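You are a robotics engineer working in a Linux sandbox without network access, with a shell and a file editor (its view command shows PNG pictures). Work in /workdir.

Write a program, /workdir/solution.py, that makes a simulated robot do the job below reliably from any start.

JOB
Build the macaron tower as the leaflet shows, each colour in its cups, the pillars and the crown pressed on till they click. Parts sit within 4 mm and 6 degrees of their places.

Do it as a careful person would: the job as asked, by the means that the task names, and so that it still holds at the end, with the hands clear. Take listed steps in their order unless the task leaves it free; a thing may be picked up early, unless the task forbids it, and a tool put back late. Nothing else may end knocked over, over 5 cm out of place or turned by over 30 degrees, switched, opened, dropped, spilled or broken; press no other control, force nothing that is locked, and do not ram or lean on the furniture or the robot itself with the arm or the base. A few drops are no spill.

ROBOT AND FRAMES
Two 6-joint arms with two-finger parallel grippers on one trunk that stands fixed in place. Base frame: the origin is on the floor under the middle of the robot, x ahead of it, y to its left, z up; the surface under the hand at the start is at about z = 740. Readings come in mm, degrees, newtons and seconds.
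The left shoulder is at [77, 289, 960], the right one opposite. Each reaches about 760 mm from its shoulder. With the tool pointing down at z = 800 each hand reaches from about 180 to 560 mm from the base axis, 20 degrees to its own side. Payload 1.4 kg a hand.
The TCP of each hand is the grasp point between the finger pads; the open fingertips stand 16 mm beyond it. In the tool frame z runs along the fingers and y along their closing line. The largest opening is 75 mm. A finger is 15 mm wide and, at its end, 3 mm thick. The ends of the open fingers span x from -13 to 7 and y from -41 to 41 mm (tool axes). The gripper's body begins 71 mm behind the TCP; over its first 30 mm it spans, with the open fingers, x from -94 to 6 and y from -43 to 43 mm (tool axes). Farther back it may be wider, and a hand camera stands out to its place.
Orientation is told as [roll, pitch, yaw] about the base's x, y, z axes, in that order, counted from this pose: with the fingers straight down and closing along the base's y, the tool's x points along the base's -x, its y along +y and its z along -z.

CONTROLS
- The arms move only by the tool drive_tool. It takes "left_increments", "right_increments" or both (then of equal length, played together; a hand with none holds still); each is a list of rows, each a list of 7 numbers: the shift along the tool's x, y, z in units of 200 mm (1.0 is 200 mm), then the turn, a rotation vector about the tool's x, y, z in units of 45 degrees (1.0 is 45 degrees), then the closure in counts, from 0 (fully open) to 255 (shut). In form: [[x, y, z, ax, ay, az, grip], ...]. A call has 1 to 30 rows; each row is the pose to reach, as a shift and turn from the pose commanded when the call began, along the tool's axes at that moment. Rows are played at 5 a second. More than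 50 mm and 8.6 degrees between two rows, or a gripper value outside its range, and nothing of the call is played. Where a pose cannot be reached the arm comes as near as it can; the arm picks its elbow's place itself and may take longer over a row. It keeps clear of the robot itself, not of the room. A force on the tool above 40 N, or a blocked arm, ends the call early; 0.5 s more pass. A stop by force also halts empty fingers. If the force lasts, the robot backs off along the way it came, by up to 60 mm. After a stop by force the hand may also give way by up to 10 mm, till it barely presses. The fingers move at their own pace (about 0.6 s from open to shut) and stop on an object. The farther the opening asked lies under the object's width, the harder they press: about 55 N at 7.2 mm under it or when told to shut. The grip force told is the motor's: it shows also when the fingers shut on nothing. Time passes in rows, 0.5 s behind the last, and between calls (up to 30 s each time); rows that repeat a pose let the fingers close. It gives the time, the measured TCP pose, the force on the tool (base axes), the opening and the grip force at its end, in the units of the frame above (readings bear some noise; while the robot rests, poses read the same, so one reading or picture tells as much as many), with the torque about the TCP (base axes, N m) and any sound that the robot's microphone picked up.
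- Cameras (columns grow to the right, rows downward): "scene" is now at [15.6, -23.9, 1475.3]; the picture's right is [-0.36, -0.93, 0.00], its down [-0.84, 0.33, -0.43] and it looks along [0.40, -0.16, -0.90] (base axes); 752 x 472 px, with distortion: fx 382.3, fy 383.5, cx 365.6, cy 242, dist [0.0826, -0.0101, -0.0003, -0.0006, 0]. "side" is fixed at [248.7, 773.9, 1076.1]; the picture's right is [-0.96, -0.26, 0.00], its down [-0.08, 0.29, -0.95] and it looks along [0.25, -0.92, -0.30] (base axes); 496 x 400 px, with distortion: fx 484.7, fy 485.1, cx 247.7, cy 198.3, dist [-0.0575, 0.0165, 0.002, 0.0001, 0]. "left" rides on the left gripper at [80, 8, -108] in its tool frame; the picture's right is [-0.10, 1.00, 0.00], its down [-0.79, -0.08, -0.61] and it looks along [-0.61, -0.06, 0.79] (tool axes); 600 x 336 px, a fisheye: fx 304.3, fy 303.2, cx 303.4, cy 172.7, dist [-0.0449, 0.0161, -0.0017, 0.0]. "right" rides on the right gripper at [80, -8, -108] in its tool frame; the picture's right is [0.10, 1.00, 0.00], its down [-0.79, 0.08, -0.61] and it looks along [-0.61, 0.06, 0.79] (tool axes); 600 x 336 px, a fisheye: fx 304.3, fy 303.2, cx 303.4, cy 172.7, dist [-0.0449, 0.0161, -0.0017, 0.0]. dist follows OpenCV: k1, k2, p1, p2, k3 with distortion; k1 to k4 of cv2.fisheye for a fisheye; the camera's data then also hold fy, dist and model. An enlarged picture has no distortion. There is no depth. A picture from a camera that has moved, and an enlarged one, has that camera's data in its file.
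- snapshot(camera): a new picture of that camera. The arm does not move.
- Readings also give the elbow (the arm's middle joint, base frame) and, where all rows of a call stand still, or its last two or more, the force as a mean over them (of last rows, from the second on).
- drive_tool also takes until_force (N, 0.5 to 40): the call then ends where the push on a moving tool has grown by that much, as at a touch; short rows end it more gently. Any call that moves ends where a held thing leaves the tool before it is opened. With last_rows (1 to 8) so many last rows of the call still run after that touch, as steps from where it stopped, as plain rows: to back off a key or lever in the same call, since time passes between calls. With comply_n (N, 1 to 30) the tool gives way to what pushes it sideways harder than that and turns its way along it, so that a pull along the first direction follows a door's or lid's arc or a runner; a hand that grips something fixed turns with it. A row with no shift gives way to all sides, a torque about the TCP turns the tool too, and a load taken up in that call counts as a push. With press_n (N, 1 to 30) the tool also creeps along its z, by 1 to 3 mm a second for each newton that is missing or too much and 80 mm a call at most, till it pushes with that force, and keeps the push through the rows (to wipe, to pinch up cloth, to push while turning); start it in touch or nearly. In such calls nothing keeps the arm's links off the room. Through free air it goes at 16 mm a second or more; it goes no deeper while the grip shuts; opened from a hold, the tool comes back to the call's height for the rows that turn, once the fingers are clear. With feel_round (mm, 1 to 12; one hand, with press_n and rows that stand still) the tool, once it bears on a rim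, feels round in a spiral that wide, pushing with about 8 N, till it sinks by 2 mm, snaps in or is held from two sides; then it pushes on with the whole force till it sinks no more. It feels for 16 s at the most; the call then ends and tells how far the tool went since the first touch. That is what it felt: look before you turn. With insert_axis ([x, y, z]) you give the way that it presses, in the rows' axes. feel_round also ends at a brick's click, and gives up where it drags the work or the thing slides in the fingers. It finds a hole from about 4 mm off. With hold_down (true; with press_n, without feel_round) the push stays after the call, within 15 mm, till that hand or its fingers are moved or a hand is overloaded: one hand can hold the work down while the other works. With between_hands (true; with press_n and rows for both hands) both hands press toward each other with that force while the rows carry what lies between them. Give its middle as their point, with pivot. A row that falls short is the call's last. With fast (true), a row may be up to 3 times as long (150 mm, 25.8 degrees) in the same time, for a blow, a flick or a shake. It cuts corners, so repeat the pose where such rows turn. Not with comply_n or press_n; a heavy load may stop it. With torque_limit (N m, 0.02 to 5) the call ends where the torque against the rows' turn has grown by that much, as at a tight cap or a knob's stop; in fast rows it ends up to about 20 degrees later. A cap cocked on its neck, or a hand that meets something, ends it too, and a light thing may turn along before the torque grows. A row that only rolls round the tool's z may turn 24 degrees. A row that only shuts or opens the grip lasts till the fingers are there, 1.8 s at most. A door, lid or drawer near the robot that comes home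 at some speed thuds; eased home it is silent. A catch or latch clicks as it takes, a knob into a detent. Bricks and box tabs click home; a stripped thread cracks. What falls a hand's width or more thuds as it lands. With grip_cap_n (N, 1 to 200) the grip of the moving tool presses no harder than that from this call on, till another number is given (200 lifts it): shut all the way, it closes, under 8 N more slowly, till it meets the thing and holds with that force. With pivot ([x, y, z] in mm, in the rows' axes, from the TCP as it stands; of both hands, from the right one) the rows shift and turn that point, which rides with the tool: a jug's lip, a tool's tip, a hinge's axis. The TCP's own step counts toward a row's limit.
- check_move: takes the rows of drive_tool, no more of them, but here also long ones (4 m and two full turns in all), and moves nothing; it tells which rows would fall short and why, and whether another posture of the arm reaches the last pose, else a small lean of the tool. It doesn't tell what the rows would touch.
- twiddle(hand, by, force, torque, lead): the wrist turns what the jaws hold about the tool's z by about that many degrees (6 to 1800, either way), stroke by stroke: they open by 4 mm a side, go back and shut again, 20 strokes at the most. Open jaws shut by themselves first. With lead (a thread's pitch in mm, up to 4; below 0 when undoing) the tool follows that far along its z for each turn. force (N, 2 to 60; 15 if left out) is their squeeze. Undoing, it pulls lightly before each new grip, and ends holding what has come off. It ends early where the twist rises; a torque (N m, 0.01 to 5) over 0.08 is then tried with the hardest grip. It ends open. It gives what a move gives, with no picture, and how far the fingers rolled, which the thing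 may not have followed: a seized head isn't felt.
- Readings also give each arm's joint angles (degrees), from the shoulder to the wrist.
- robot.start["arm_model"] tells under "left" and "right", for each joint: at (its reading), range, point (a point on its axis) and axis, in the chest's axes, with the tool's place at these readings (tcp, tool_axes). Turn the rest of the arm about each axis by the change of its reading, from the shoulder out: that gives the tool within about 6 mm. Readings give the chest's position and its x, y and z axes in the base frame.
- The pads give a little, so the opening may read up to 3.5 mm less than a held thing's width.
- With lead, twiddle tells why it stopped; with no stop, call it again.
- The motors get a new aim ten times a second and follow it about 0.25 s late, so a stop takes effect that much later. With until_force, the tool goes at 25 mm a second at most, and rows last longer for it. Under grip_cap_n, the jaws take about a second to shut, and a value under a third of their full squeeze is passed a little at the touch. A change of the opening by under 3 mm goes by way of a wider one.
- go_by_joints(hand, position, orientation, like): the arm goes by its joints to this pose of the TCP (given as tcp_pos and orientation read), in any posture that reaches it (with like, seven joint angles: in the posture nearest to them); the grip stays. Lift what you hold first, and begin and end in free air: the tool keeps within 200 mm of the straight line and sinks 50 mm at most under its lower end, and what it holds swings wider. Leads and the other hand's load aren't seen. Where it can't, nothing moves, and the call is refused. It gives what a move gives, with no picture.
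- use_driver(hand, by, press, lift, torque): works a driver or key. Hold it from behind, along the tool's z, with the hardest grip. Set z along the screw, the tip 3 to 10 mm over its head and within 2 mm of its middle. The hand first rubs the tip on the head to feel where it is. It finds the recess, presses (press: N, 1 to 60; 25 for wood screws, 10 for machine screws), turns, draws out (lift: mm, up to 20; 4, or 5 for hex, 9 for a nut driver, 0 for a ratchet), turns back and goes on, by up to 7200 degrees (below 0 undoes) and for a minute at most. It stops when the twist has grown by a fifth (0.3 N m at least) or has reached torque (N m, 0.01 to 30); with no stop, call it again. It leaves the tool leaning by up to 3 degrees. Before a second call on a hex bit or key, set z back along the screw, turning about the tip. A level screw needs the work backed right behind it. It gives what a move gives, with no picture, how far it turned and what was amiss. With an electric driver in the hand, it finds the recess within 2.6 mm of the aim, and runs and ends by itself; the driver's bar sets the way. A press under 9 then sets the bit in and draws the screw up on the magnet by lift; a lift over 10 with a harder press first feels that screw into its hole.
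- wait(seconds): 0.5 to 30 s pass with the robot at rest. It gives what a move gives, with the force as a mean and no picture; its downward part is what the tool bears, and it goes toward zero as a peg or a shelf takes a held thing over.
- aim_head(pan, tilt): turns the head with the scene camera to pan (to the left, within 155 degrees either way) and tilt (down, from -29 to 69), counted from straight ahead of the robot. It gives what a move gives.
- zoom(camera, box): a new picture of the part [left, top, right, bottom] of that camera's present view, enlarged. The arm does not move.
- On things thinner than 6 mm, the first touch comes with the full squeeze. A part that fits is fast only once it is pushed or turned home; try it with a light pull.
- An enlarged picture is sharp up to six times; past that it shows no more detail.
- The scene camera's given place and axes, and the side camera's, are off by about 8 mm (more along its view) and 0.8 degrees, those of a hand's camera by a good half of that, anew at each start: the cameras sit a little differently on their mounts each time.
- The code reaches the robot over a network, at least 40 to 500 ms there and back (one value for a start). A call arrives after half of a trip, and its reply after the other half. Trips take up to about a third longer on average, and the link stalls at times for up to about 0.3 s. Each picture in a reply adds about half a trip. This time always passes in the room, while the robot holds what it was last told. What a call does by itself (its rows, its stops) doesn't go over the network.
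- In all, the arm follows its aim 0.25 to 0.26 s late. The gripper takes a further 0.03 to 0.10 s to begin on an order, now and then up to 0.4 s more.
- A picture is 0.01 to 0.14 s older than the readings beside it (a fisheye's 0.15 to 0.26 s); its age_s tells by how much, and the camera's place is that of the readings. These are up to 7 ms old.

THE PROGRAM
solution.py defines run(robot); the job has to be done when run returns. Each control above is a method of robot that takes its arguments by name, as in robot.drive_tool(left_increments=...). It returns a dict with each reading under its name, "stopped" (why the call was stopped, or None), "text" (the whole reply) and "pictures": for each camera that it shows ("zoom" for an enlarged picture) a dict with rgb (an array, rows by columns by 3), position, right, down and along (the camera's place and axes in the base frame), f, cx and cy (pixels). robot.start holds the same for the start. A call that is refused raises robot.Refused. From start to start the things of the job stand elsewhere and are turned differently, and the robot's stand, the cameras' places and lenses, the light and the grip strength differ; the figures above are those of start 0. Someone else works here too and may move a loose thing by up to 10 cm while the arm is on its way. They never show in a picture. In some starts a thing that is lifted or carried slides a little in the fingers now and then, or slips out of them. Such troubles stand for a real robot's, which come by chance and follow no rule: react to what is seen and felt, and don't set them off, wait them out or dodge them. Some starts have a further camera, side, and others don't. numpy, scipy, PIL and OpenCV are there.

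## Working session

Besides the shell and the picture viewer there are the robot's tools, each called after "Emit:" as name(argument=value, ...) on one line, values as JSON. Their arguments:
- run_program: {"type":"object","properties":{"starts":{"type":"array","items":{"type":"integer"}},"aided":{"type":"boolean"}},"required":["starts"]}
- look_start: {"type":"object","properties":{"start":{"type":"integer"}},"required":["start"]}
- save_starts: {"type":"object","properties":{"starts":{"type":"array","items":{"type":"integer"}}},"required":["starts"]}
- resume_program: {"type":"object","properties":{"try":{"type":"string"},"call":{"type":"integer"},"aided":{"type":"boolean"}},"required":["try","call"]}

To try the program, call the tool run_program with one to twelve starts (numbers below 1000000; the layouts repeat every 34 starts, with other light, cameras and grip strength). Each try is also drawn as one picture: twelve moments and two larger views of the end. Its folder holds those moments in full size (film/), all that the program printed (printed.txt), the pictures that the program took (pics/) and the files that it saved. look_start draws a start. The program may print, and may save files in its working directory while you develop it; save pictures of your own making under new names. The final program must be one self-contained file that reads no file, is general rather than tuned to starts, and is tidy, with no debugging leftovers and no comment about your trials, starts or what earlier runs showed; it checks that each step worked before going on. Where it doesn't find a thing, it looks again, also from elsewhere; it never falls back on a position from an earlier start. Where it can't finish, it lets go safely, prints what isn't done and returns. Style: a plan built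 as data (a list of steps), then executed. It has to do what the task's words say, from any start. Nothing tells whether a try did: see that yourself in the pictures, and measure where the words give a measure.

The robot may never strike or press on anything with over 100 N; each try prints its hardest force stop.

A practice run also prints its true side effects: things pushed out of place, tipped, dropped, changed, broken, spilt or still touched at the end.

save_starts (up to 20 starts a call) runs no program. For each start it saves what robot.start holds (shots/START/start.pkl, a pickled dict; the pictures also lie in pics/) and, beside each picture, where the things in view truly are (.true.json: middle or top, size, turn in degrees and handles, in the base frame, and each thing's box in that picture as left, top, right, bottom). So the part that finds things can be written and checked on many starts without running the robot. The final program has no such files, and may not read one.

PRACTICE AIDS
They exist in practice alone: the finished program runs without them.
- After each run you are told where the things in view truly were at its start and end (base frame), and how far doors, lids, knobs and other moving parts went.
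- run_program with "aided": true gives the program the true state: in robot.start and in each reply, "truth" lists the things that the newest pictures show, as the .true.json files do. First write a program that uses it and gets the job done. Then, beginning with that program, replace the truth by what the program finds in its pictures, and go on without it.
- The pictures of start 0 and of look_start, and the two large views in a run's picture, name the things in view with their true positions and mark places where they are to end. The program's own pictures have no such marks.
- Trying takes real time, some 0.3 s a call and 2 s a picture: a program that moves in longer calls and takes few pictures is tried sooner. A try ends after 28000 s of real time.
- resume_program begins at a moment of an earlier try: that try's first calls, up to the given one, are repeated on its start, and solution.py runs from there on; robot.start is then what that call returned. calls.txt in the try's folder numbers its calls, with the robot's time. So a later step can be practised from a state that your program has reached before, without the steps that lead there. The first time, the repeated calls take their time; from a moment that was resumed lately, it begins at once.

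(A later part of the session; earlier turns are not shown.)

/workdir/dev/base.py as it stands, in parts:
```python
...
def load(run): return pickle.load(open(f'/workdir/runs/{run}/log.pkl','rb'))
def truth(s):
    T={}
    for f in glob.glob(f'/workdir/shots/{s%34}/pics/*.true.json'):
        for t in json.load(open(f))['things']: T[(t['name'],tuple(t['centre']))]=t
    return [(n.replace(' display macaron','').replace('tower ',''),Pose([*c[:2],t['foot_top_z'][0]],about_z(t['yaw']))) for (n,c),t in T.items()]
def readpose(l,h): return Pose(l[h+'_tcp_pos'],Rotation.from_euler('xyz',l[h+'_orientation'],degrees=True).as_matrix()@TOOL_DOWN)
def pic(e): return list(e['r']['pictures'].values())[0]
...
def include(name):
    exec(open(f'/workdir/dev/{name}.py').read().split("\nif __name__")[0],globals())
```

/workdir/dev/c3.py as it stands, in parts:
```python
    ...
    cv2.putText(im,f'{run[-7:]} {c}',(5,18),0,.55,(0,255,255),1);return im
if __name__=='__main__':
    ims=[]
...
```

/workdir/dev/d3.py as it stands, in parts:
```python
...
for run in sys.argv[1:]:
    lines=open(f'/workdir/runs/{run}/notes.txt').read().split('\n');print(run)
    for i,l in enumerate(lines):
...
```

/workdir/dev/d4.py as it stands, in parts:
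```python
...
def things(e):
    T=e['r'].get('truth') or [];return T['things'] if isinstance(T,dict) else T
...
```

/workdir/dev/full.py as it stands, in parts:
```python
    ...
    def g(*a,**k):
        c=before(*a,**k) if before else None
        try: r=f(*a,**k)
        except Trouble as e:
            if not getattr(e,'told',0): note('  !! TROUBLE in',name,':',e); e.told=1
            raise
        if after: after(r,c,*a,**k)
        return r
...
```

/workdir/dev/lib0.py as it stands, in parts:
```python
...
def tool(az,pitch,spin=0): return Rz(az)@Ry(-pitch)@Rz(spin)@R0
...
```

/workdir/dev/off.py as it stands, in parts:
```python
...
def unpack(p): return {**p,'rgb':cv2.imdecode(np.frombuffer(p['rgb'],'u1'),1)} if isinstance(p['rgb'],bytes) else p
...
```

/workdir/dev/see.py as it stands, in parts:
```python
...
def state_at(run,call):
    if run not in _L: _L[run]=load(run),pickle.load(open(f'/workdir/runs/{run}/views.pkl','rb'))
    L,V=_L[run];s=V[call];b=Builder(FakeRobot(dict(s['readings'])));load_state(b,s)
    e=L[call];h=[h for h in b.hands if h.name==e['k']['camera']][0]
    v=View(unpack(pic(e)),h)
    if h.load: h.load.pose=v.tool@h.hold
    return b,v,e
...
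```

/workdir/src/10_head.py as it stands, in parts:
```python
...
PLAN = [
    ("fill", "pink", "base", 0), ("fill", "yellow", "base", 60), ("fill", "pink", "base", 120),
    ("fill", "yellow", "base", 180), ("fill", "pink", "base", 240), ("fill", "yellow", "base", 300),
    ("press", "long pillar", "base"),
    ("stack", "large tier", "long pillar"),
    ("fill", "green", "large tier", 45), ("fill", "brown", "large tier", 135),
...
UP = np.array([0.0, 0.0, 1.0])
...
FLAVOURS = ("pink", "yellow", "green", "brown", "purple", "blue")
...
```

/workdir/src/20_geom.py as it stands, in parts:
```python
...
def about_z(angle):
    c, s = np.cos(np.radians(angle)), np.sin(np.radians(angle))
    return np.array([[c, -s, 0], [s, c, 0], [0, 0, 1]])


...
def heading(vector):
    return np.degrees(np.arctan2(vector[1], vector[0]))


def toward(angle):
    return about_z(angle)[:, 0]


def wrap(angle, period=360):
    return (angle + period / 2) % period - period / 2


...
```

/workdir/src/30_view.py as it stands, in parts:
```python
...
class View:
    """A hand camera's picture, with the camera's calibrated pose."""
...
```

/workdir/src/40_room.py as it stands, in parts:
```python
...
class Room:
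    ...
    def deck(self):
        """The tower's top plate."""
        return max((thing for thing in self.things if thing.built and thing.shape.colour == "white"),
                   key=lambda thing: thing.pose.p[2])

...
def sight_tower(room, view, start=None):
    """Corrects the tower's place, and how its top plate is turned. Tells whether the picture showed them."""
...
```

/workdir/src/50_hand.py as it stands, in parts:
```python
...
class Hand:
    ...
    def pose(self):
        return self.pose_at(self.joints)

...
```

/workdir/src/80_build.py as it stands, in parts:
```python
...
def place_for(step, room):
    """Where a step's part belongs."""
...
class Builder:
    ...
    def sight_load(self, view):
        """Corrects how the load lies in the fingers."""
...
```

Emit:
run_program(starts=[0,6,8,11,16,24,27,29], aided=true)

```text
start 0: the program ran to its end; ended at 967 s after 535 calls; force stops 0; side effects: none; picture: runs/022_start0/film.png
truly, at the start (base frame, mm): tower base middle [411.0, -205.0, 762.0], turned -93.0 degrees; large tier middle [350.0, -520.0, 751.0], turned -10.0 degrees; small tier middle [588.0, -599.0, 751.0], turned 65.0 degrees; pink display macaron middle [358.0, 138.0, 757.0], turned -20.0 degrees; yellow display macaron middle [569.0, 234.0, 753.0], turned 107.0 degrees; pink display macaron middle [660.0, 197.0, 753.0], turned 171.0 degrees; yellow display macaron middle [402.0, 30.0, 757.0], turned -178.0 degrees; pink display macaron middle [438.0, -53.0, 753.0], turned 47.0 degrees; yellow display macaron middle [687.0, 12.0, 753.0], turned -34.0 degrees; green display macaron middle [424.0, 90.0, 757.0], turned -164.0 degrees; brown display macaron middle [354.0, 276.0, 753.0], turned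 60.0 degrees; green display macaron middle [675.0, 103.0, 753.0], turned -19.0 degrees; brown display macaron middle [264.0, -95.0, 753.0], turned 61.0 degrees; purple display macaron middle [271.0, 276.0, 753.0], turned 70.0 degrees; purple display macaron middle [534.0, 23.0, 757.0], turned 132.0 degrees; purple display macaron middle [536.0, 118.0, 757.0], turned 45.0 degrees
truly, at the end (base frame, mm): tower base middle [411.0, -205.0, 762.0], turned -93.0 degrees; large tier middle [411.0, -205.0, 833.0], turned 87.0 degrees; small tier middle [411.0, -205.0, 891.0], turned 147.0 degrees; pink display macaron middle [471.0, -175.0, 771.0], turned -51.0 degrees; yellow display macaron middle [349.0, -236.0, 771.0], turned 166.0 degrees; pink display macaron middle [354.0, -169.0, 771.0], turned 123.0 degrees; yellow display macaron middle [415.0, -138.0, 771.0], turned 153.0 degrees; pink display macaron middle [406.0, -273.0, 771.0], turned 30.0 degrees; yellow display macaron middle [467.0, -242.0, 771.0], turned -50.0 degrees; green display macaron middle [445.0, -243.0, 840.0], turned 148.0 degrees; brown display macaron middle [372.0, -240.0, 840.0], turned -18.0 degrees; green display macaron middle [376.0, -166.0, 840.0], turned -5.0 degrees; brown display macaron middle [449.0, -170.0, 840.0], turned 44.0 degrees; purple display macaron middle [368.0, -202.0, 898.0], turned 22.0 degrees; purple display macaron middle [430.0, -243.0, 898.0], turned 26.0 degrees; purple display macaron middle [435.0, -169.0, 898.0], turned 133.0 degrees
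calls 536 wall 1307 in robot 1226

start 6: the program ran to its end; ended at 582 s after 328 calls; force stops 0; side effects: none; picture: runs/022_start6/film.png
truly, at the start (base frame, mm): tower base middle [510.0, -113.0, 762.0], turned -84.0 degrees; large tier middle [410.0, -415.0, 751.0], turned -180.0 degrees; small tier middle [631.0, -488.0, 751.0], turned 126.0 degrees; pink display macaron middle [690.0, 209.0, 757.0], turned 126.0 degrees; yellow display macaron middle [342.0, -238.0, 753.0], turned -136.0 degrees; pink display macaron middle [494.0, 247.0, 757.0], turned 57.0 degrees; yellow display macaron middle [476.0, 38.0, 753.0], turned 161.0 degrees; pink display macaron middle [598.0, 226.0, 757.0], turned 123.0 degrees; yellow display macaron middle [492.0, 354.0, 753.0], turned -152.0 degrees; green display macaron middle [692.0, 106.0, 757.0], turned -52.0 degrees; brown display macaron middle [771.0, 125.0, 753.0], turned -111.0 degrees; green display macaron middle [603.0, 327.0, 753.0], turned -23.0 degrees; brown display macaron middle [387.0, 365.0, 753.0], turned -70.0 degrees; purple display macaron middle [415.0, 157.0, 757.0], turned 154.0 degrees; purple display macaron middle [354.0, -109.0, 753.0], turned -133.0 degrees; purple display macaron middle [626.0, 140.0, 757.0], turned 17.0 degrees
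truly, at the end (base frame, mm): tower base middle [510.0, -113.0, 762.0], turned -84.0 degrees; large tier middle [510.0, -113.0, 833.0], turned 96.0 degrees; small tier middle [631.0, -488.0, 751.0], turned 126.0 degrees; pink display macaron middle [565.0, -73.0, 771.0], turned 74.0 degrees; yellow display macaron middle [502.0, -45.0, 771.0], turned -21.0 degrees; pink display macaron middle [447.0, -86.0, 771.0], turned 18.0 degrees; yellow display macaron middle [572.0, -140.0, 771.0], turned 139.0 degrees; pink display macaron middle [518.0, -180.0, 771.0], turned 122.0 degrees; yellow display macaron middle [455.0, -153.0, 771.0], turned 152.0 degrees; green display macaron middle [551.0, -145.0, 840.0], turned -104.0 degrees; brown display macaron middle [771.0, 125.0, 753.0], turned -111.0 degrees; green display macaron middle [603.0, 327.0, 753.0], turned -23.0 degrees; brown display macaron middle [387.0, 365.0, 753.0], turned -70.0 degrees; purple display macaron middle [415.0, 157.0, 757.0], turned 154.0 degrees; purple display macaron middle [354.0, -109.0, 753.0], turned -133.0 degrees; purple display macaron middle [626.0, 140.0, 757.0], turned 17.0 degrees
EXC Trouble('the brown is out of reach')
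calls 329 wall 766 in robot 697

start 8: the program ran to its end; ended at 317 s after 170 calls; force stops 0; side effects: tw mac05 is still touched; picture: runs/022_start8/film.png
truly, at the start (base frame, mm): tower base middle [421.0, -312.0, 762.0], turned -86.0 degrees; large tier middle [320.0, -712.0, 751.0], turned 117.0 degrees; small tier middle [631.0, -673.0, 751.0], turned 3.0 degrees; pink display macaron middle [337.0, 73.0, 757.0], turned -40.0 degrees; yellow display macaron middle [287.0, -66.0, 757.0], turned -75.0 degrees; pink display macaron middle [461.0, -164.0, 753.0], turned -96.0 degrees; yellow display macaron middle [269.0, -213.0, 753.0], turned -22.0 degrees; pink display macaron middle [653.0, -57.0, 753.0], turned 96.0 degrees; yellow display macaron middle [692.0, 50.0, 753.0], turned 87.0 degrees; green display macaron middle [563.0, -17.0, 757.0], turned -152.0 degrees; brown display macaron middle [490.0, -78.0, 757.0], turned -156.0 degrees; green display macaron middle [613.0, 154.0, 753.0], turned -179.0 degrees; brown display macaron middle [437.0, 15.0, 757.0], turned -126.0 degrees; purple display macaron middle [512.0, 185.0, 753.0], turned -50.0 degrees; purple display macaron middle [332.0, -138.0, 755.0], turned -34.0 degrees; purple display macaron middle [360.0, -47.0, 757.0], turned -151.0 degrees
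truly, at the end (base frame, mm): tower base middle [421.0, -312.0, 762.0], turned -86.0 degrees; large tier middle [320.0, -712.0, 751.0], turned 117.0 degrees; small tier middle [631.0, -673.0, 751.0], turned 3.0 degrees; pink display macaron middle [359.0, -282.0, 771.0], turned -128.0 degrees; yellow display macaron middle [415.0, -245.0, 772.0], turned -73.0 degrees; pink display macaron middle [426.0, -381.0, 771.0], turned -123.0 degrees; yellow display macaron middle [481.0, -341.0, 772.0], turned -124.0 degrees; pink display macaron middle [477.0, -274.0, 771.0], turned 84.0 degrees; yellow display macaron middle [319.0, 8.0, 802.0], turned 56.0 degrees; green display macaron middle [563.0, -17.0, 757.0], turned -152.0 degrees; brown display macaron middle [490.0, -78.0, 757.0], turned -156.0 degrees; green display macaron middle [613.0, 154.0, 753.0], turned -179.0 degrees; brown display macaron middle [437.0, 15.0, 757.0], turned -126.0 degrees; purple display macaron middle [512.0, 185.0, 753.0], turned -50.0 degrees; purple display macaron middle [331.0, -138.0, 755.0], turned -34.0 degrees; purple display macaron middle [360.0, -47.0, 757.0], turned -150.0 degrees
EXC Trouble('there is no room to put the yellow down')
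calls 171 wall 456 in robot 398

start 11: the program ran to its end; ended at 698 s after 384 calls; force stops 0; side effects: none; picture: runs/022_start11/film.png
truly, at the start (base frame, mm): tower base middle [484.0, -179.0, 762.0], turned -91.0 degrees; large tier middle [439.0, -603.0, 751.0], turned -91.0 degrees; small tier middle [719.0, -622.0, 751.0], turned 35.0 degrees; pink display macaron middle [387.0, 185.0, 757.0], turned 55.0 degrees; yellow display macaron middle [495.0, 5.0, 757.0], turned 0.0 degrees; pink display macaron middle [335.0, 63.0, 755.0], turned 168.0 degrees; yellow display macaron middle [404.0, 98.0, 757.0], turned -82.0 degrees; pink display macaron middle [600.0, 28.0, 757.0], turned 38.0 degrees; yellow display macaron middle [586.0, 257.0, 753.0], turned 13.0 degrees; green display macaron middle [542.0, 98.0, 757.0], turned 22.0 degrees; brown display macaron middle [778.0, 177.0, 753.0], turned -12.0 degrees; green display macaron middle [753.0, 109.0, 753.0], turned -120.0 degrees; brown display macaron middle [666.0, 30.0, 757.0], turned 99.0 degrees; purple display macaron middle [417.0, 265.0, 753.0], turned -153.0 degrees; purple display macaron middle [499.0, 267.0, 753.0], turned -155.0 degrees; purple display macaron middle [604.0, 116.0, 757.0], turned 0.0 degrees
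truly, at the end (base frame, mm): tower base middle [484.0, -179.0, 762.0], turned -91.0 degrees; large tier middle [484.0, -178.0, 833.0], turned 89.0 degrees; small tier middle [719.0, -622.0, 751.0], turned 35.0 degrees; pink display macaron middle [426.0, -144.0, 771.0], turned 7.0 degrees; yellow display macaron middle [542.0, -214.0, 771.0], turned -15.0 degrees; pink display macaron middle [544.0, -145.0, 771.0], turned -86.0 degrees; yellow display macaron middle [484.0, -111.0, 771.0], turned -84.0 degrees; pink display macaron middle [483.0, -246.0, 771.0], turned 7.0 degrees; yellow display macaron middle [424.0, -212.0, 771.0], turned -171.0 degrees; green display macaron middle [521.0, -216.0, 840.0], turned 115.0 degrees; brown display macaron middle [778.0, 177.0, 753.0], turned -12.0 degrees; green display macaron middle [753.0, 109.0, 753.0], turned -120.0 degrees; brown display macaron middle [522.0, -142.0, 840.0], turned 69.0 degrees; purple display macaron middle [417.0, 265.0, 753.0], turned -153.0 degrees; purple display macaron middle [499.0, 267.0, 753.0], turned -155.0 degrees; purple display macaron middle [604.0, 116.0, 757.0], turned 0.0 degrees
EXC Trouble('the green is out of reach')
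calls 385 wall 936 in robot 862

start 16: the program ran to its end; ended at 206 s after 107 calls; force stops 0; side effects: none; picture: runs/022_start16/film.png
truly, at the start (base frame, mm): tower base middle [493.0, -147.0, 762.0], turned -172.0 degrees; large tier middle [425.0, -446.0, 751.0], turned -156.0 degrees; small tier middle [667.0, -618.0, 751.0], turned -148.0 degrees; pink display macaron middle [427.0, 328.0, 753.0], turned -69.0 degrees; yellow display macaron middle [473.0, 76.0, 757.0], turned -90.0 degrees; pink display macaron middle [781.0, 159.0, 753.0], turned 42.0 degrees; yellow display macaron middle [386.0, 55.0, 757.0], turned 153.0 degrees; pink display macaron middle [577.0, 208.0, 757.0], turned 72.0 degrees; yellow display macaron middle [416.0, 145.0, 757.0], turned 173.0 degrees; green display macaron middle [473.0, 143.0, 757.0], turned -90.0 degrees; brown display macaron middle [560.0, 134.0, 757.0], turned -21.0 degrees; green display macaron middle [674.0, 210.0, 757.0], turned -90.0 degrees; brown display macaron middle [682.0, 72.0, 757.0], turned 120.0 degrees; purple display macaron middle [573.0, 329.0, 753.0], turned -109.0 degrees; purple display macaron middle [488.0, 8.0, 753.0], turned 24.0 degrees; purple display macaron middle [500.0, 300.0, 753.0], turned 72.0 degrees
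truly, at the end (base frame, mm): tower base middle [493.0, -147.0, 762.0], turned -172.0 degrees; large tier middle [425.0, -446.0, 751.0], turned -156.0 degrees; small tier middle [667.0, -618.0, 751.0], turned -148.0 degrees; pink display macaron middle [427.0, 328.0, 753.0], turned -69.0 degrees; yellow display macaron middle [534.0, -201.0, 771.0], turned -144.0 degrees; pink display macaron middle [781.0, 159.0, 753.0], turned 42.0 degrees; yellow display macaron middle [386.0, 55.0, 757.0], turned 153.0 degrees; pink display macaron middle [466.0, -211.0, 771.0], turned 124.0 degrees; yellow display macaron middle [416.0, 145.0, 757.0], turned 173.0 degrees; green display macaron middle [473.0, 143.0, 757.0], turned -90.0 degrees; brown display macaron middle [560.0, 134.0, 757.0], turned -21.0 degrees; green display macaron middle [674.0, 210.0, 757.0], turned -90.0 degrees; brown display macaron middle [682.0, 72.0, 757.0], turned 120.0 degrees; purple display macaron middle [573.0, 329.0, 753.0], turned -109.0 degrees; purple display macaron middle [488.0, 8.0, 753.0], turned 24.0 degrees; purple display macaron middle [500.0, 300.0, 753.0], turned 72.0 degrees
EXC Trouble('the pink is out of reach')
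calls 108 wall 296 in robot 237

start 24: the program ran to its end; ended at 206 s after 111 calls; force stops 0; side effects: none; picture: runs/022_start24/film.png
truly, at the start (base frame, mm): tower base middle [532.0, -205.0, 762.0], turned -89.0 degrees; large tier middle [412.0, -545.0, 751.0], turned 5.0 degrees; small tier middle [666.0, -606.0, 751.0], turned -99.0 degrees; pink display macaron middle [404.0, 116.0, 757.0], turned -78.0 degrees; yellow display macaron middle [335.0, 185.0, 755.0], turned -165.0 degrees; pink display macaron middle [574.0, -64.0, 753.0], turned 10.0 degrees; yellow display macaron middle [401.0, 28.0, 757.0], turned -90.0 degrees; pink display macaron middle [754.0, 48.0, 753.0], turned 179.0 degrees; yellow display macaron middle [571.0, 30.0, 757.0], turned 168.0 degrees; green display macaron middle [472.0, 128.0, 757.0], turned -168.0 degrees; brown display macaron middle [362.0, -101.0, 753.0], turned -137.0 degrees; green display macaron middle [651.0, 120.0, 757.0], turned -19.0 degrees; brown display macaron middle [558.0, 106.0, 757.0], turned 93.0 degrees; purple display macaron middle [629.0, 259.0, 753.0], turned 23.0 degrees; purple display macaron middle [531.0, 247.0, 753.0], turned 117.0 degrees; purple display macaron middle [693.0, 37.0, 757.0], turned -10.0 degrees
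truly, at the end (base frame, mm): tower base middle [532.0, -205.0, 762.0], turned -89.0 degrees; large tier middle [412.0, -545.0, 751.0], turned 5.0 degrees; small tier middle [666.0, -606.0, 751.0], turned -99.0 degrees; pink display macaron middle [404.0, 116.0, 757.0], turned -78.0 degrees; yellow display macaron middle [335.0, 185.0, 755.0], turned -165.0 degrees; pink display macaron middle [531.0, -274.0, 772.0], turned -20.0 degrees; yellow display macaron middle [401.0, 28.0, 757.0], turned -90.0 degrees; pink display macaron middle [754.0, 48.0, 753.0], turned 179.0 degrees; yellow display macaron middle [591.0, -240.0, 772.0], turned 131.0 degrees; green display macaron middle [472.0, 128.0, 757.0], turned -168.0 degrees; brown display macaron middle [362.0, -101.0, 753.0], turned -137.0 degrees; green display macaron middle [651.0, 120.0, 757.0], turned -19.0 degrees; brown display macaron middle [558.0, 106.0, 757.0], turned 93.0 degrees; purple display macaron middle [629.0, 259.0, 753.0], turned 23.0 degrees; purple display macaron middle [531.0, 247.0, 753.0], turned 117.0 degrees; purple display macaron middle [693.0, 37.0, 757.0], turned -10.0 degrees
EXC Trouble('the pink is out of reach')
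calls 112 wall 305 in robot 258

start 27: the program ran to its end; ended at 615 s after 369 calls; force stops 0; side effects: none; picture: runs/022_start27/film.png
truly, at the start (base frame, mm): tower base middle [413.0, -386.0, 762.0], turned -176.0 degrees; large tier middle [384.0, -668.0, 751.0], turned -85.0 degrees; small tier middle [628.0, -733.0, 751.0], turned -54.0 degrees; pink display macaron middle [356.0, -44.0, 757.0], turned 176.0 degrees; yellow display macaron middle [630.0, -112.0, 757.0], turned 58.0 degrees; pink display macaron middle [391.0, -121.0, 757.0], turned -10.0 degrees; yellow display macaron middle [425.0, -219.0, 753.0], turned -138.0 degrees; pink display macaron middle [535.0, 135.0, 753.0], turned -42.0 degrees; yellow display macaron middle [508.0, -231.0, 753.0], turned 136.0 degrees; green display macaron middle [418.0, -55.0, 757.0], turned -90.0 degrees; brown display macaron middle [709.0, -112.0, 753.0], turned 15.0 degrees; green display macaron middle [462.0, 105.0, 753.0], turned 50.0 degrees; brown display macaron middle [308.0, 83.0, 753.0], turned -178.0 degrees; purple display macaron middle [329.0, -102.0, 757.0], turned 175.0 degrees; purple display macaron middle [751.0, -40.0, 753.0], turned -73.0 degrees; purple display macaron middle [625.0, -35.0, 757.0], turned -134.0 degrees
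truly, at the end (base frame, mm): tower base middle [413.0, -386.0, 762.0], turned -176.0 degrees; large tier middle [413.0, -387.0, 833.0], turned -114.0 degrees; small tier middle [628.0, -733.0, 751.0], turned -54.0 degrees; pink display macaron middle [480.0, -382.0, 771.0], turned 148.0 degrees; yellow display macaron middle [345.0, -391.0, 771.0], turned 35.0 degrees; pink display macaron middle [383.0, -447.0, 771.0], turned -97.0 degrees; yellow display macaron middle [443.0, -326.0, 771.0], turned -150.0 degrees; pink display macaron middle [375.0, -330.0, 771.0], turned -24.0 degrees; yellow display macaron middle [451.0, -444.0, 771.0], turned 96.0 degrees; green display macaron middle [432.0, -435.0, 840.0], turned -148.0 degrees; brown display macaron middle [462.0, -368.0, 840.0], turned -12.0 degrees; green display macaron middle [395.0, -338.0, 840.0], turned -6.0 degrees; brown display macaron middle [365.0, -405.0, 840.0], turned 126.0 degrees; purple display macaron middle [329.0, -100.0, 757.0], turned 172.0 degrees; purple display macaron middle [751.0, -40.0, 753.0], turned -73.0 degrees; purple display macaron middle [624.0, -35.0, 757.0], turned -134.0 degrees
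EXC Trouble('the small tier is out of reach')
calls 370 wall 878 in robot 828

start 29: the program ran to its end; ended at 189 s after 90 calls; force stops 0; side effects: none; picture: runs/022_start29/film.png
truly, at the start (base frame, mm): tower base middle [521.0, -111.0, 762.0], turned -90.0 degrees; large tier middle [444.0, -404.0, 751.0], turned -84.0 degrees; small tier middle [673.0, -507.0, 751.0], turned 144.0 degrees; pink display macaron middle [368.0, 363.0, 753.0], turned 81.0 degrees; yellow display macaron middle [371.0, -206.0, 753.0], turned -85.0 degrees; pink display macaron middle [552.0, 27.0, 753.0], turned 85.0 degrees; yellow display macaron middle [493.0, 348.0, 753.0], turned 35.0 degrees; pink display macaron middle [775.0, 287.0, 753.0], turned 139.0 degrees; yellow display macaron middle [648.0, 179.0, 757.0], turned 60.0 degrees; green display macaron middle [781.0, 139.0, 753.0], turned -77.0 degrees; brown display macaron middle [380.0, -10.0, 753.0], turned -80.0 degrees; green display macaron middle [392.0, 196.0, 757.0], turned -34.0 degrees; brown display macaron middle [572.0, 159.0, 757.0], turned -14.0 degrees; purple display macaron middle [474.0, 32.0, 753.0], turned -112.0 degrees; purple display macaron middle [663.0, 284.0, 757.0], turned -157.0 degrees; purple display macaron middle [466.0, 177.0, 757.0], turned 70.0 degrees
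truly, at the end (base frame, mm): tower base middle [521.0, -111.0, 762.0], turned -90.0 degrees; large tier middle [444.0, -404.0, 751.0], turned -84.0 degrees; small tier middle [673.0, -507.0, 751.0], turned 144.0 degrees; pink display macaron middle [368.0, 363.0, 753.0], turned 81.0 degrees; yellow display macaron middle [578.0, -146.0, 771.0], turned -83.0 degrees; pink display macaron middle [521.0, -178.0, 771.0], turned 84.0 degrees; yellow display macaron middle [493.0, 348.0, 753.0], turned 35.0 degrees; pink display macaron middle [775.0, 287.0, 753.0], turned 139.0 degrees; yellow display macaron middle [648.0, 179.0, 757.0], turned 60.0 degrees; green display macaron middle [781.0, 139.0, 753.0], turned -77.0 degrees; brown display macaron middle [380.0, -10.0, 753.0], turned -80.0 degrees; green display macaron middle [392.0, 196.0, 757.0], turned -34.0 degrees; brown display macaron middle [572.0, 159.0, 757.0], turned -14.0 degrees; purple display macaron middle [474.0, 32.0, 753.0], turned -112.0 degrees; purple display macaron middle [663.0, 284.0, 757.0], turned -157.0 degrees; purple display macaron middle [466.0, 177.0, 757.0], turned 70.0 degrees
EXC Trouble('the pink is out of reach')
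calls 91 wall 269 in robot 215
```

```bash
cd /workdir; cat > dev/x.py <<'E'
exec(open('/workdir/dev/base.py').read())
print([(s,round([p for n,p in truth(s) if n=='base'][0].yaw)) for s in range(34)])
E
python3 dev/x.py; for s in 0 6 8 11 16 24 27 29; do echo == $s; grep -E "NOT SEEN|TROUBLE|MOVED|SEARCH|UNTW|FIND|FINISHED" runs/022_start$s/notes.txt | grep -v "out of reach" | cut -c1-130 | head -14; done
```

```text
[(0, -93), (1, -90), (2, 90), (3, 133), (4, -96), (5, -96), (6, -84), (7, -177), (8, -86), (9, -17), (10, -84), (11, -91), (12, -90), (13, -85), (14, -92), (15, -90), (16, -172), (17, -90), (18, -112), (19, -90), (20, -90), (21, -89), (22, -92), (23, 172), (24, -89), (25, -11), (26, -90), (27, -176), (28, -90), (29, -90), (30, -93), (31, 179), (32, -87), (33, 4)]
== 0
[64]   MOVED yellow [391.7  42.1 744.4] [306.   76.9 746.5]
[64]   !! TROUBLE in take : the yellow has been moved
[161]   !! TROUBLE in attempt : the pink macaron sits askew
[200]   !! TROUBLE in attempt : the yellow macaron sits askew
[248]   tower base [0. 0. 0. 0.] z0 3.8 twist 0.0 NOT SEEN
[376]   tower large tier [ 0.  0.  0. -0.] z0 2.6 twist -0.2 NOT SEEN
[535] FINISHED
== 6
[108]   !! TROUBLE in attempt : the yellow macaron sits askew
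[174]   !! TROUBLE in attempt : the yellow macaron sits askew
[207]   !! TROUBLE in attempt : the pink macaron sits askew
[239]   !! TROUBLE in attempt : the yellow macaron sits askew
[285]   tower base [0. 0. 0. 0.] z0 1.7 twist 0.0 NOT SEEN
== 8
[169]   !! TROUBLE in attempt : something is under the left hand
[170]   !! TROUBLE in free_hands : there is no room to put the yellow down
[170]   !! TROUBLE in free_hands : there is no room to put the yellow down
[170]   !! TROUBLE in free_hands : there is no room to put the yellow down
[170]   !! TROUBLE in free_hands : there is no room to put the yellow down
[170]   !! TROUBLE in free_hands : there is no room to put the yellow down
[170]   !! TROUBLE in free_hands : there is no room to put the yellow down
== 11
[121]   !! TROUBLE in attempt : the pink macaron sits askew
[293]   tower base [0. 0. 0. 0.] z0 2.6 twist 0.0 NOT SEEN
== 16
== 24
[87]   !! TROUBLE in attempt : the yellow macaron sits askew
== 27
[165]   tower base [0. 0. 0. 0.] z0 3.6 twist 0.0 NOT SEEN
[165]  FIND TOWER
[167]   !! TROUBLE in attempt : the tower does not show where it was
[220]   tower base [0. 0. 0. 0.] z0 4.0 twist 0.0 NOT SEEN
[246]  UNTWIST 3.403036220468266
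[255]  UNTWIST 2.5211126445802563
== 29
```

View /workdir/dev/leaflet.png

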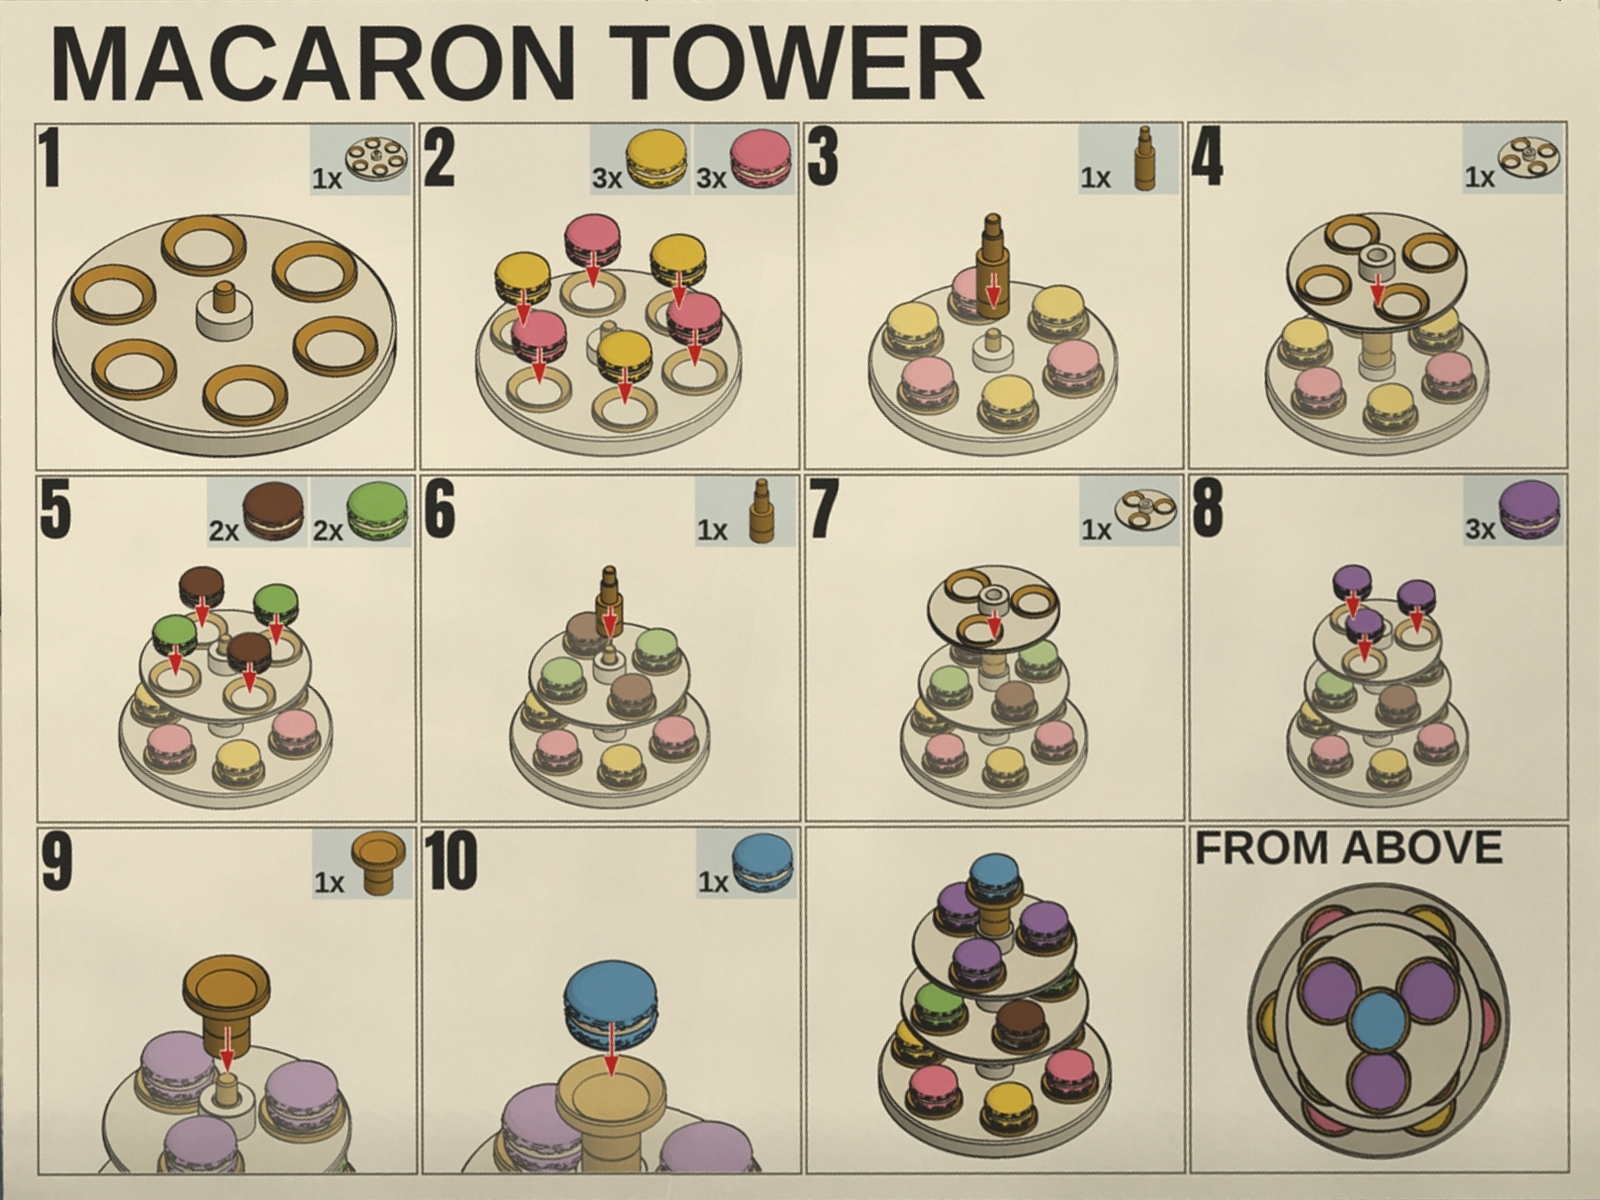

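View /workdir/runs/022_start0/film.png

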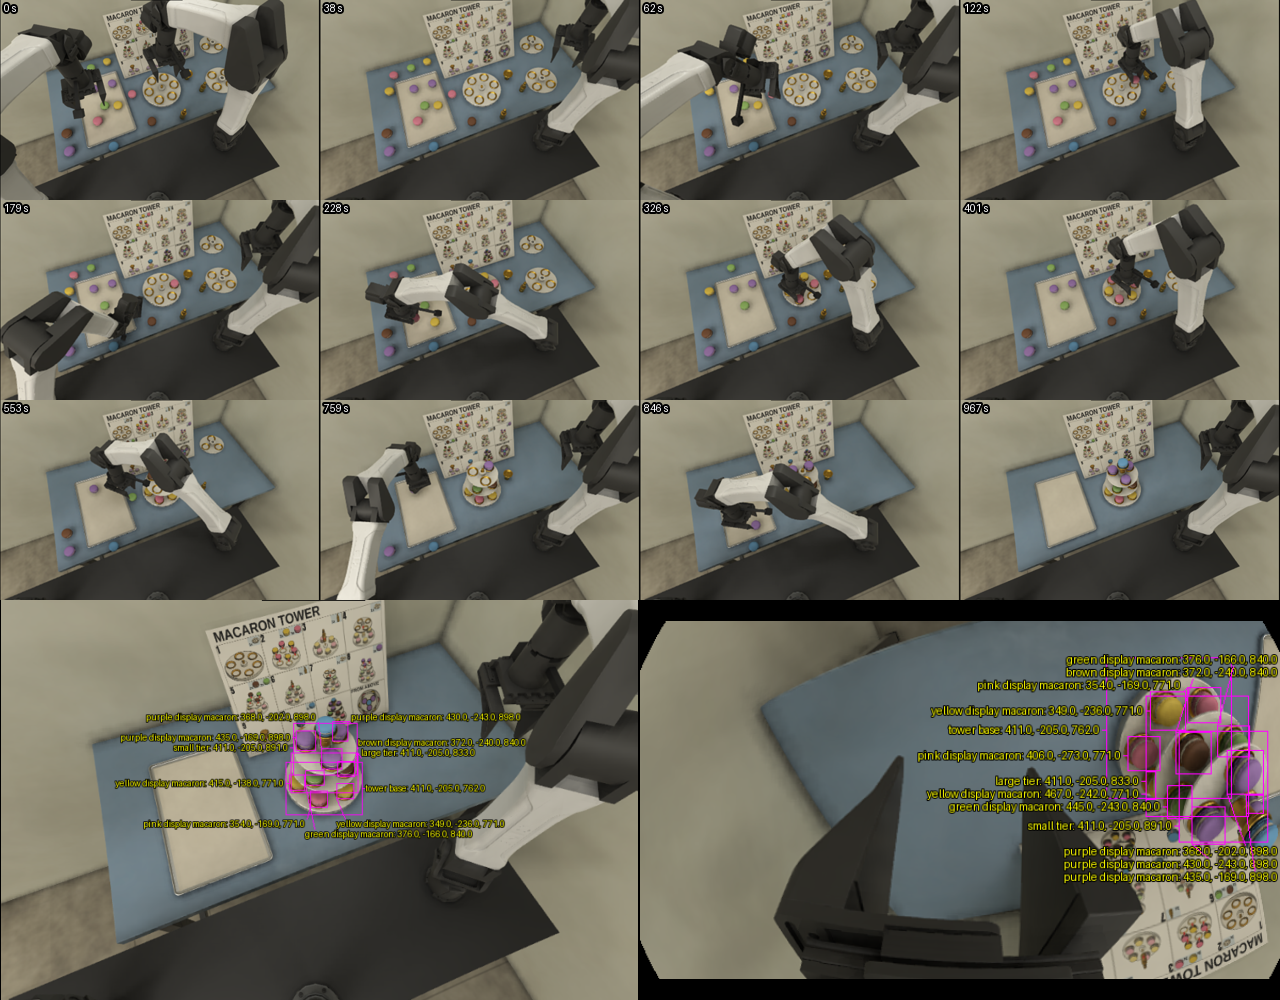

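```bash
cd /workdir; cat > dev/d12.py <<'E'
# per placement: true-model of the load at line-up; hand's miss; measured and true offset after release (camera-side, sideways, up)
exec(open('/workdir/dev/base.py').read());include('see');include('d4')
def placements(run):
    lines=[l for l in open(f'/workdir/runs/{run}/notes.txt').read().split('\n') if l.startswith('[')]
    num=lambda l:int(l[1:l.index(']')])
    for i,l in enumerate(lines):
        if 'VERDICT' in l and l.split()[2] in FLAVOURS and l.split()[2]!='blue':
            back=lines[:i][::-1];g=lambda key:next(x for x in back if x.split()[1]==key)
            if 'VERDICT' in lines[i-2] or any('UNTW' in x for x in back[:12]): continue
            yield num(g('load')),num(g('jaw')),num(l),PLAN[int(g('STEP').split()[2])],l
def true_off(b,e,step):
    T=things(e);D=[x for x in T if step[2].split()[0] in x['name']]
    if not D: return None,None
    D=D[0];d=np.r_[D['centre'][:2],D['foot_top_z'][0]];deck=b.room.deck;sh=deck.shape
    yaw=deck.pose.yaw+wrap(D['yaw']-deck.pose.yaw,360/len(sh.cups)/(2 if deck.name=='small tier' else 1))
    c=d+toward(yaw+step[3])*sh.cup_circle+UP*(sh.floor+13)
    M=min((x for x in T if step[1] in x['name']),key=lambda x:np.linalg.norm(np.array(x['centre'])-c))
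    return np.array(M['centre'])-c,M
if __name__=='__main__':
  A=[];B=[]
  for run in sys.argv[1:]:
    for cl,cj,cv,step,l in placements(run):
        b,v,e=state_at(run,cl-1);h=v.hand;z=View(unpack(pic(_L[run][0][cl])),h);h.look=lambda box=None:z
        b.sight_load(v);sight_tower(b.room,v);R=about_z(heading(v.tool.R[:,0]));r=rel(b,e,h.load,0);tilt=h.load.pose.tilt
        place=place_for(step,b.room);rd=h.readings;rd.update({k:x for k,x in _L[run][0][cj-1]['r'].items() if k.startswith(h.name)});miss=(h.pose@h.hold).p-place.p
        b2,v2,e2=state_at(run,cv);t,M=true_off(b2,_L[run][0][cv-1],step);m=np.array(l.split('[')[2].split(']')[0].split(),float)
        if r is None or t is None or np.abs(r).max()>9: continue
        A.append(r@R);B.append((m-t)@R)
        print(run[9:],cl,h.name[0],step[1][:3],step[2][:1],'lean%3.0f'%np.degrees(np.arcsin(v.tool.R[2,0])),'t%2.0f'%tilt,'bias',r@R,'miss',miss@R,'true',t@R,'meas',(m@R)[:2],l.split()[-1],'h%.1f'%(M['foot_top_z'][1]-M['foot_top_z'][0]))
  print('bias',np.mean(A,0),np.std(A,0),'meas-true',np.mean(B,0),np.std(B,0))
E
python3 dev/d12.py 022_start0 022_start6 022_start8 022_start24
```

```text
0 56 r pin b lean  0 t 0 bias [ 0.9  0.3 -0.3] miss [ 0.2 -0.2  1.9] true [ 1.4 -0.2  0.0] meas [ 0.6 -0.4] 60 h29.0
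0 102 r yel b lean  0 t 0 bias [ 0.9 -0.3  0.2] miss [ 0.6  0.3  1.5] true [ 2.2  0.4  1.0] meas [ 1.0  0.0] 26 h29.0
0 117 r pin b lean-20 t 1 bias [ 1.8 -0.8  1.7] miss [-0.6 -1.0  2.5] true [ 1.8 -0.0  1.0] meas [ 0.6  0.3] 71 h29.0
0 133 r yel b lean -0 t 1 bias [-0.0 -0.2 -1.3] miss [-0.8 -0.5  3.0] true [ 0.0  1.0  0.0] meas [-1.2  0.2] 31 h28.0
0 151 l pin b lean-30 t 3 bias [-0.6  1.2 -1.3] miss [-1.1 -0.2  3.1] true [-1.8  0.9  1.0] meas [-2.6 -0.2] 52 h29.0
0 171 r pin b lean -0 t 0 bias [ 0.1 -0.2 -1.6] miss [-0.1  0.2  2.0] true [ 0.5  0.9  0.0] meas [-0.6  0.7] 55 h27.0
0 188 l yel b lean-29 t 3 bias [ 0.5  1.3 -1.8] miss [-0.3 -0.3  3.0] true [-1.3  0.0  0.0] meas [-2.9  0.1] 37 h28.0
0 210 r yel b lean -0 t 1 bias [ 0.7  0.3 -0.3] miss [ 1.1 -0.3  1.9] true [ 1.3 -0.6  0.0] meas [ 0.1 -1.2] 29 h29.0
0 264 r gre l lean-20 t 1 bias [ 2.2 -0.2  1.8] miss [ 0.1 -1.1  2.3] true [ 0.6 -0.8  0.0] meas [ 0.1 -0.7] 50 h26.0
0 279 r bro l lean  0 t 1 bias [ 1.8 -0.2  0.9] miss [ 0.4  0.6  1.3] true [ 0.5 -0.5  0.0] meas [-0.4 -0.0] 30 h26.0
0 310 r gre l lean  0 t 1 bias [-0.2 -0.6 -0.6] miss [-0.0  0.6  2.5] true [-0.3 -0.3  0.0] meas [-0.4 -0.1] 58 h26.0
0 342 r bro l lean  0 t 1 bias [ 2.0  0.0  0.7] miss [ 0.5  0.3  2.7] true [ 0.4  0.0  0.0] meas [-0.9 -0.1] 32 h26.0
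0 397 r pur s lean-30 t 0 bias [ 3.8  1.4  2.5] miss [ 0.4 -0.9  2.0] true [-0.2  0.5  0.0] meas [-0.7  0.4] 59 h26.0
0 438 r pur s lean  0 t 0 bias [ 0.6  0.5  2.4] miss [-0.5 -0.0  3.7] true [-0.5  1.3  0.0] meas [-0.5  0.4] 68 h26.0
0 471 r pur s lean -0 t 0 bias [ 2.0 -0.8 -0.0] miss [ 0.3 -0.1  1.5] true [ 0.8 -1.0  0.0] meas [-0.2 -0.7] 60 h26.0
6 80 r pin b lean -0 t 1 bias [ 0.8  0.0 -1.2] miss [ 0.2  0.2  1.5] true [-0.3 -1.0  0.0] meas [-0.7 -0.7] 61 h26.0
6 95 r yel b lean-20 t 1 bias [ 0.6 -0.1  0.7] miss [-2.4  1.4  0.5] true [-1.6  1.0  1.0] meas [-2.2  0.7] 37 h29.0
6 116 r yel b lean-20 t 2 bias [-0.1 -0.6  0.7] miss [-0.2 -0.5  3.0] true [-0.1 -0.7  0.0] meas [-0.0 -0.3] 32 h26.0
6 152 r pin b lean-30 t 1 bias [ 0.2  0.5 -0.3] miss [ 0.8  0.1  1.9] true [-0.0 -0.0  0.0] meas [-0.4  0.1] 66 h26.0
6 168 r yel b lean -0 t 0 bias [-1.5  0.3 -1.5] miss [ 0.1 -0.1  3.5] true [-1.5  0.6  1.0] meas [-2.3  0.3] 32 h29.0
6 183 r yel b lean -0 t 0 bias [-1.8  0.3 -0.8] miss [-0.1 -1.2  1.7] true [-0.9 -0.2  0.0] meas [-1.8 -0.4] 32 h28.0
6 201 l pin b lean-20 t 1 bias [ 0.6  1.4 -1.5] miss [-1.0  0.4  3.1] true [-0.8  1.7  1.0] meas [-2.1  1.2] 53 h30.0
6 217 r pin b lean -0 t 0 bias [ 0.6 -0.5 -1.3] miss [ 0.4 -1.0  2.3] true [ 1.1 -0.0  0.0] meas [-0.2 -0.2] 60 h26.0
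6 233 l yel b lean-30 t 3 bias [-0.8  1.4 -1.5] miss [-0.4 -0.8  3.5] true [-1.6  1.2  1.0] meas [-2.8  0.4] 35 h29.0
6 249 r yel b lean -0 t 1 bias [-0.2 -0.4 -0.1] miss [-0.0 -1.0  3.1] true [-0.0  0.0  0.0] meas [-0.6 -0.9] 30 h27.0
6 322 r gre l lean-20 t 0 bias [ 0.4  0.0  1.1] miss [ 0.4  0.3  2.0] true [-0.8 -0.4  0.0] meas [-0.8 -0.5] 61 h27.0
8 56 r pin b lean  1 t 0 bias [ 0.7  0.7 -0.0] miss [-0.6  0.4  2.6] true [-0.4  1.1  0.0] meas [-0.2  0.6] 71 h28.0
8 72 r yel b lean -1 t 1 bias [ 1.0  0.9  1.7] miss [ 1.0  0.3  0.8] true [ 1.3  0.4  1.0] meas [ 1.6  0.2] 26 h29.0
8 103 r pin b lean  1 t 0 bias [-0.0  0.0 -0.7] miss [-0.8  0.1  2.8] true [ 0.4 -0.0  0.0] meas [ 0.0  0.2] 70 h27.0
8 118 r yel b lean -0 t 2 bias [ 1.5  0.4  0.5] miss [ 1.5 -0.1  1.3] true [ 1.3  0.7  1.0] meas [ 0.8  0.4] 29 h29.0
8 138 r pin b lean -0 t 1 bias [ 1.2  1.2 -1.6] miss [-0.3 -0.7  2.1] true [ 0.9 -0.3  0.0] meas [-0.1 -1.3] 59 h27.0
24 55 r pin b lean-20 t 0 bias [ 2.7  1.1  0.3] miss [ 0.9 -0.4  1.5] true [ 2.2  1.0  1.0] meas [ 0.1  0.8] 63 h29.0
24 76 r yel b lean-30 t 1 bias [ 3.3  0.6  0.7] miss [ 0.5 -0.8  4.3] true [ 3.6  0.0  1.0] meas [ 2.8 -0.4] 30 h32.0
24 99 r yel b lean  0 t 1 bias [ 1.1 -0.4 -0.6] miss [-0.8  0.6  1.9] true [ 1.8 -1.0  1.0] meas [ 0.0 -0.3] 30 h29.0
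bias [ 0.8  0.3 -0.1] [ 1.2  0.7  1.2] meas-true [-0.8 -0.2 -0.3] [ 0.6  0.4  0.5]
```

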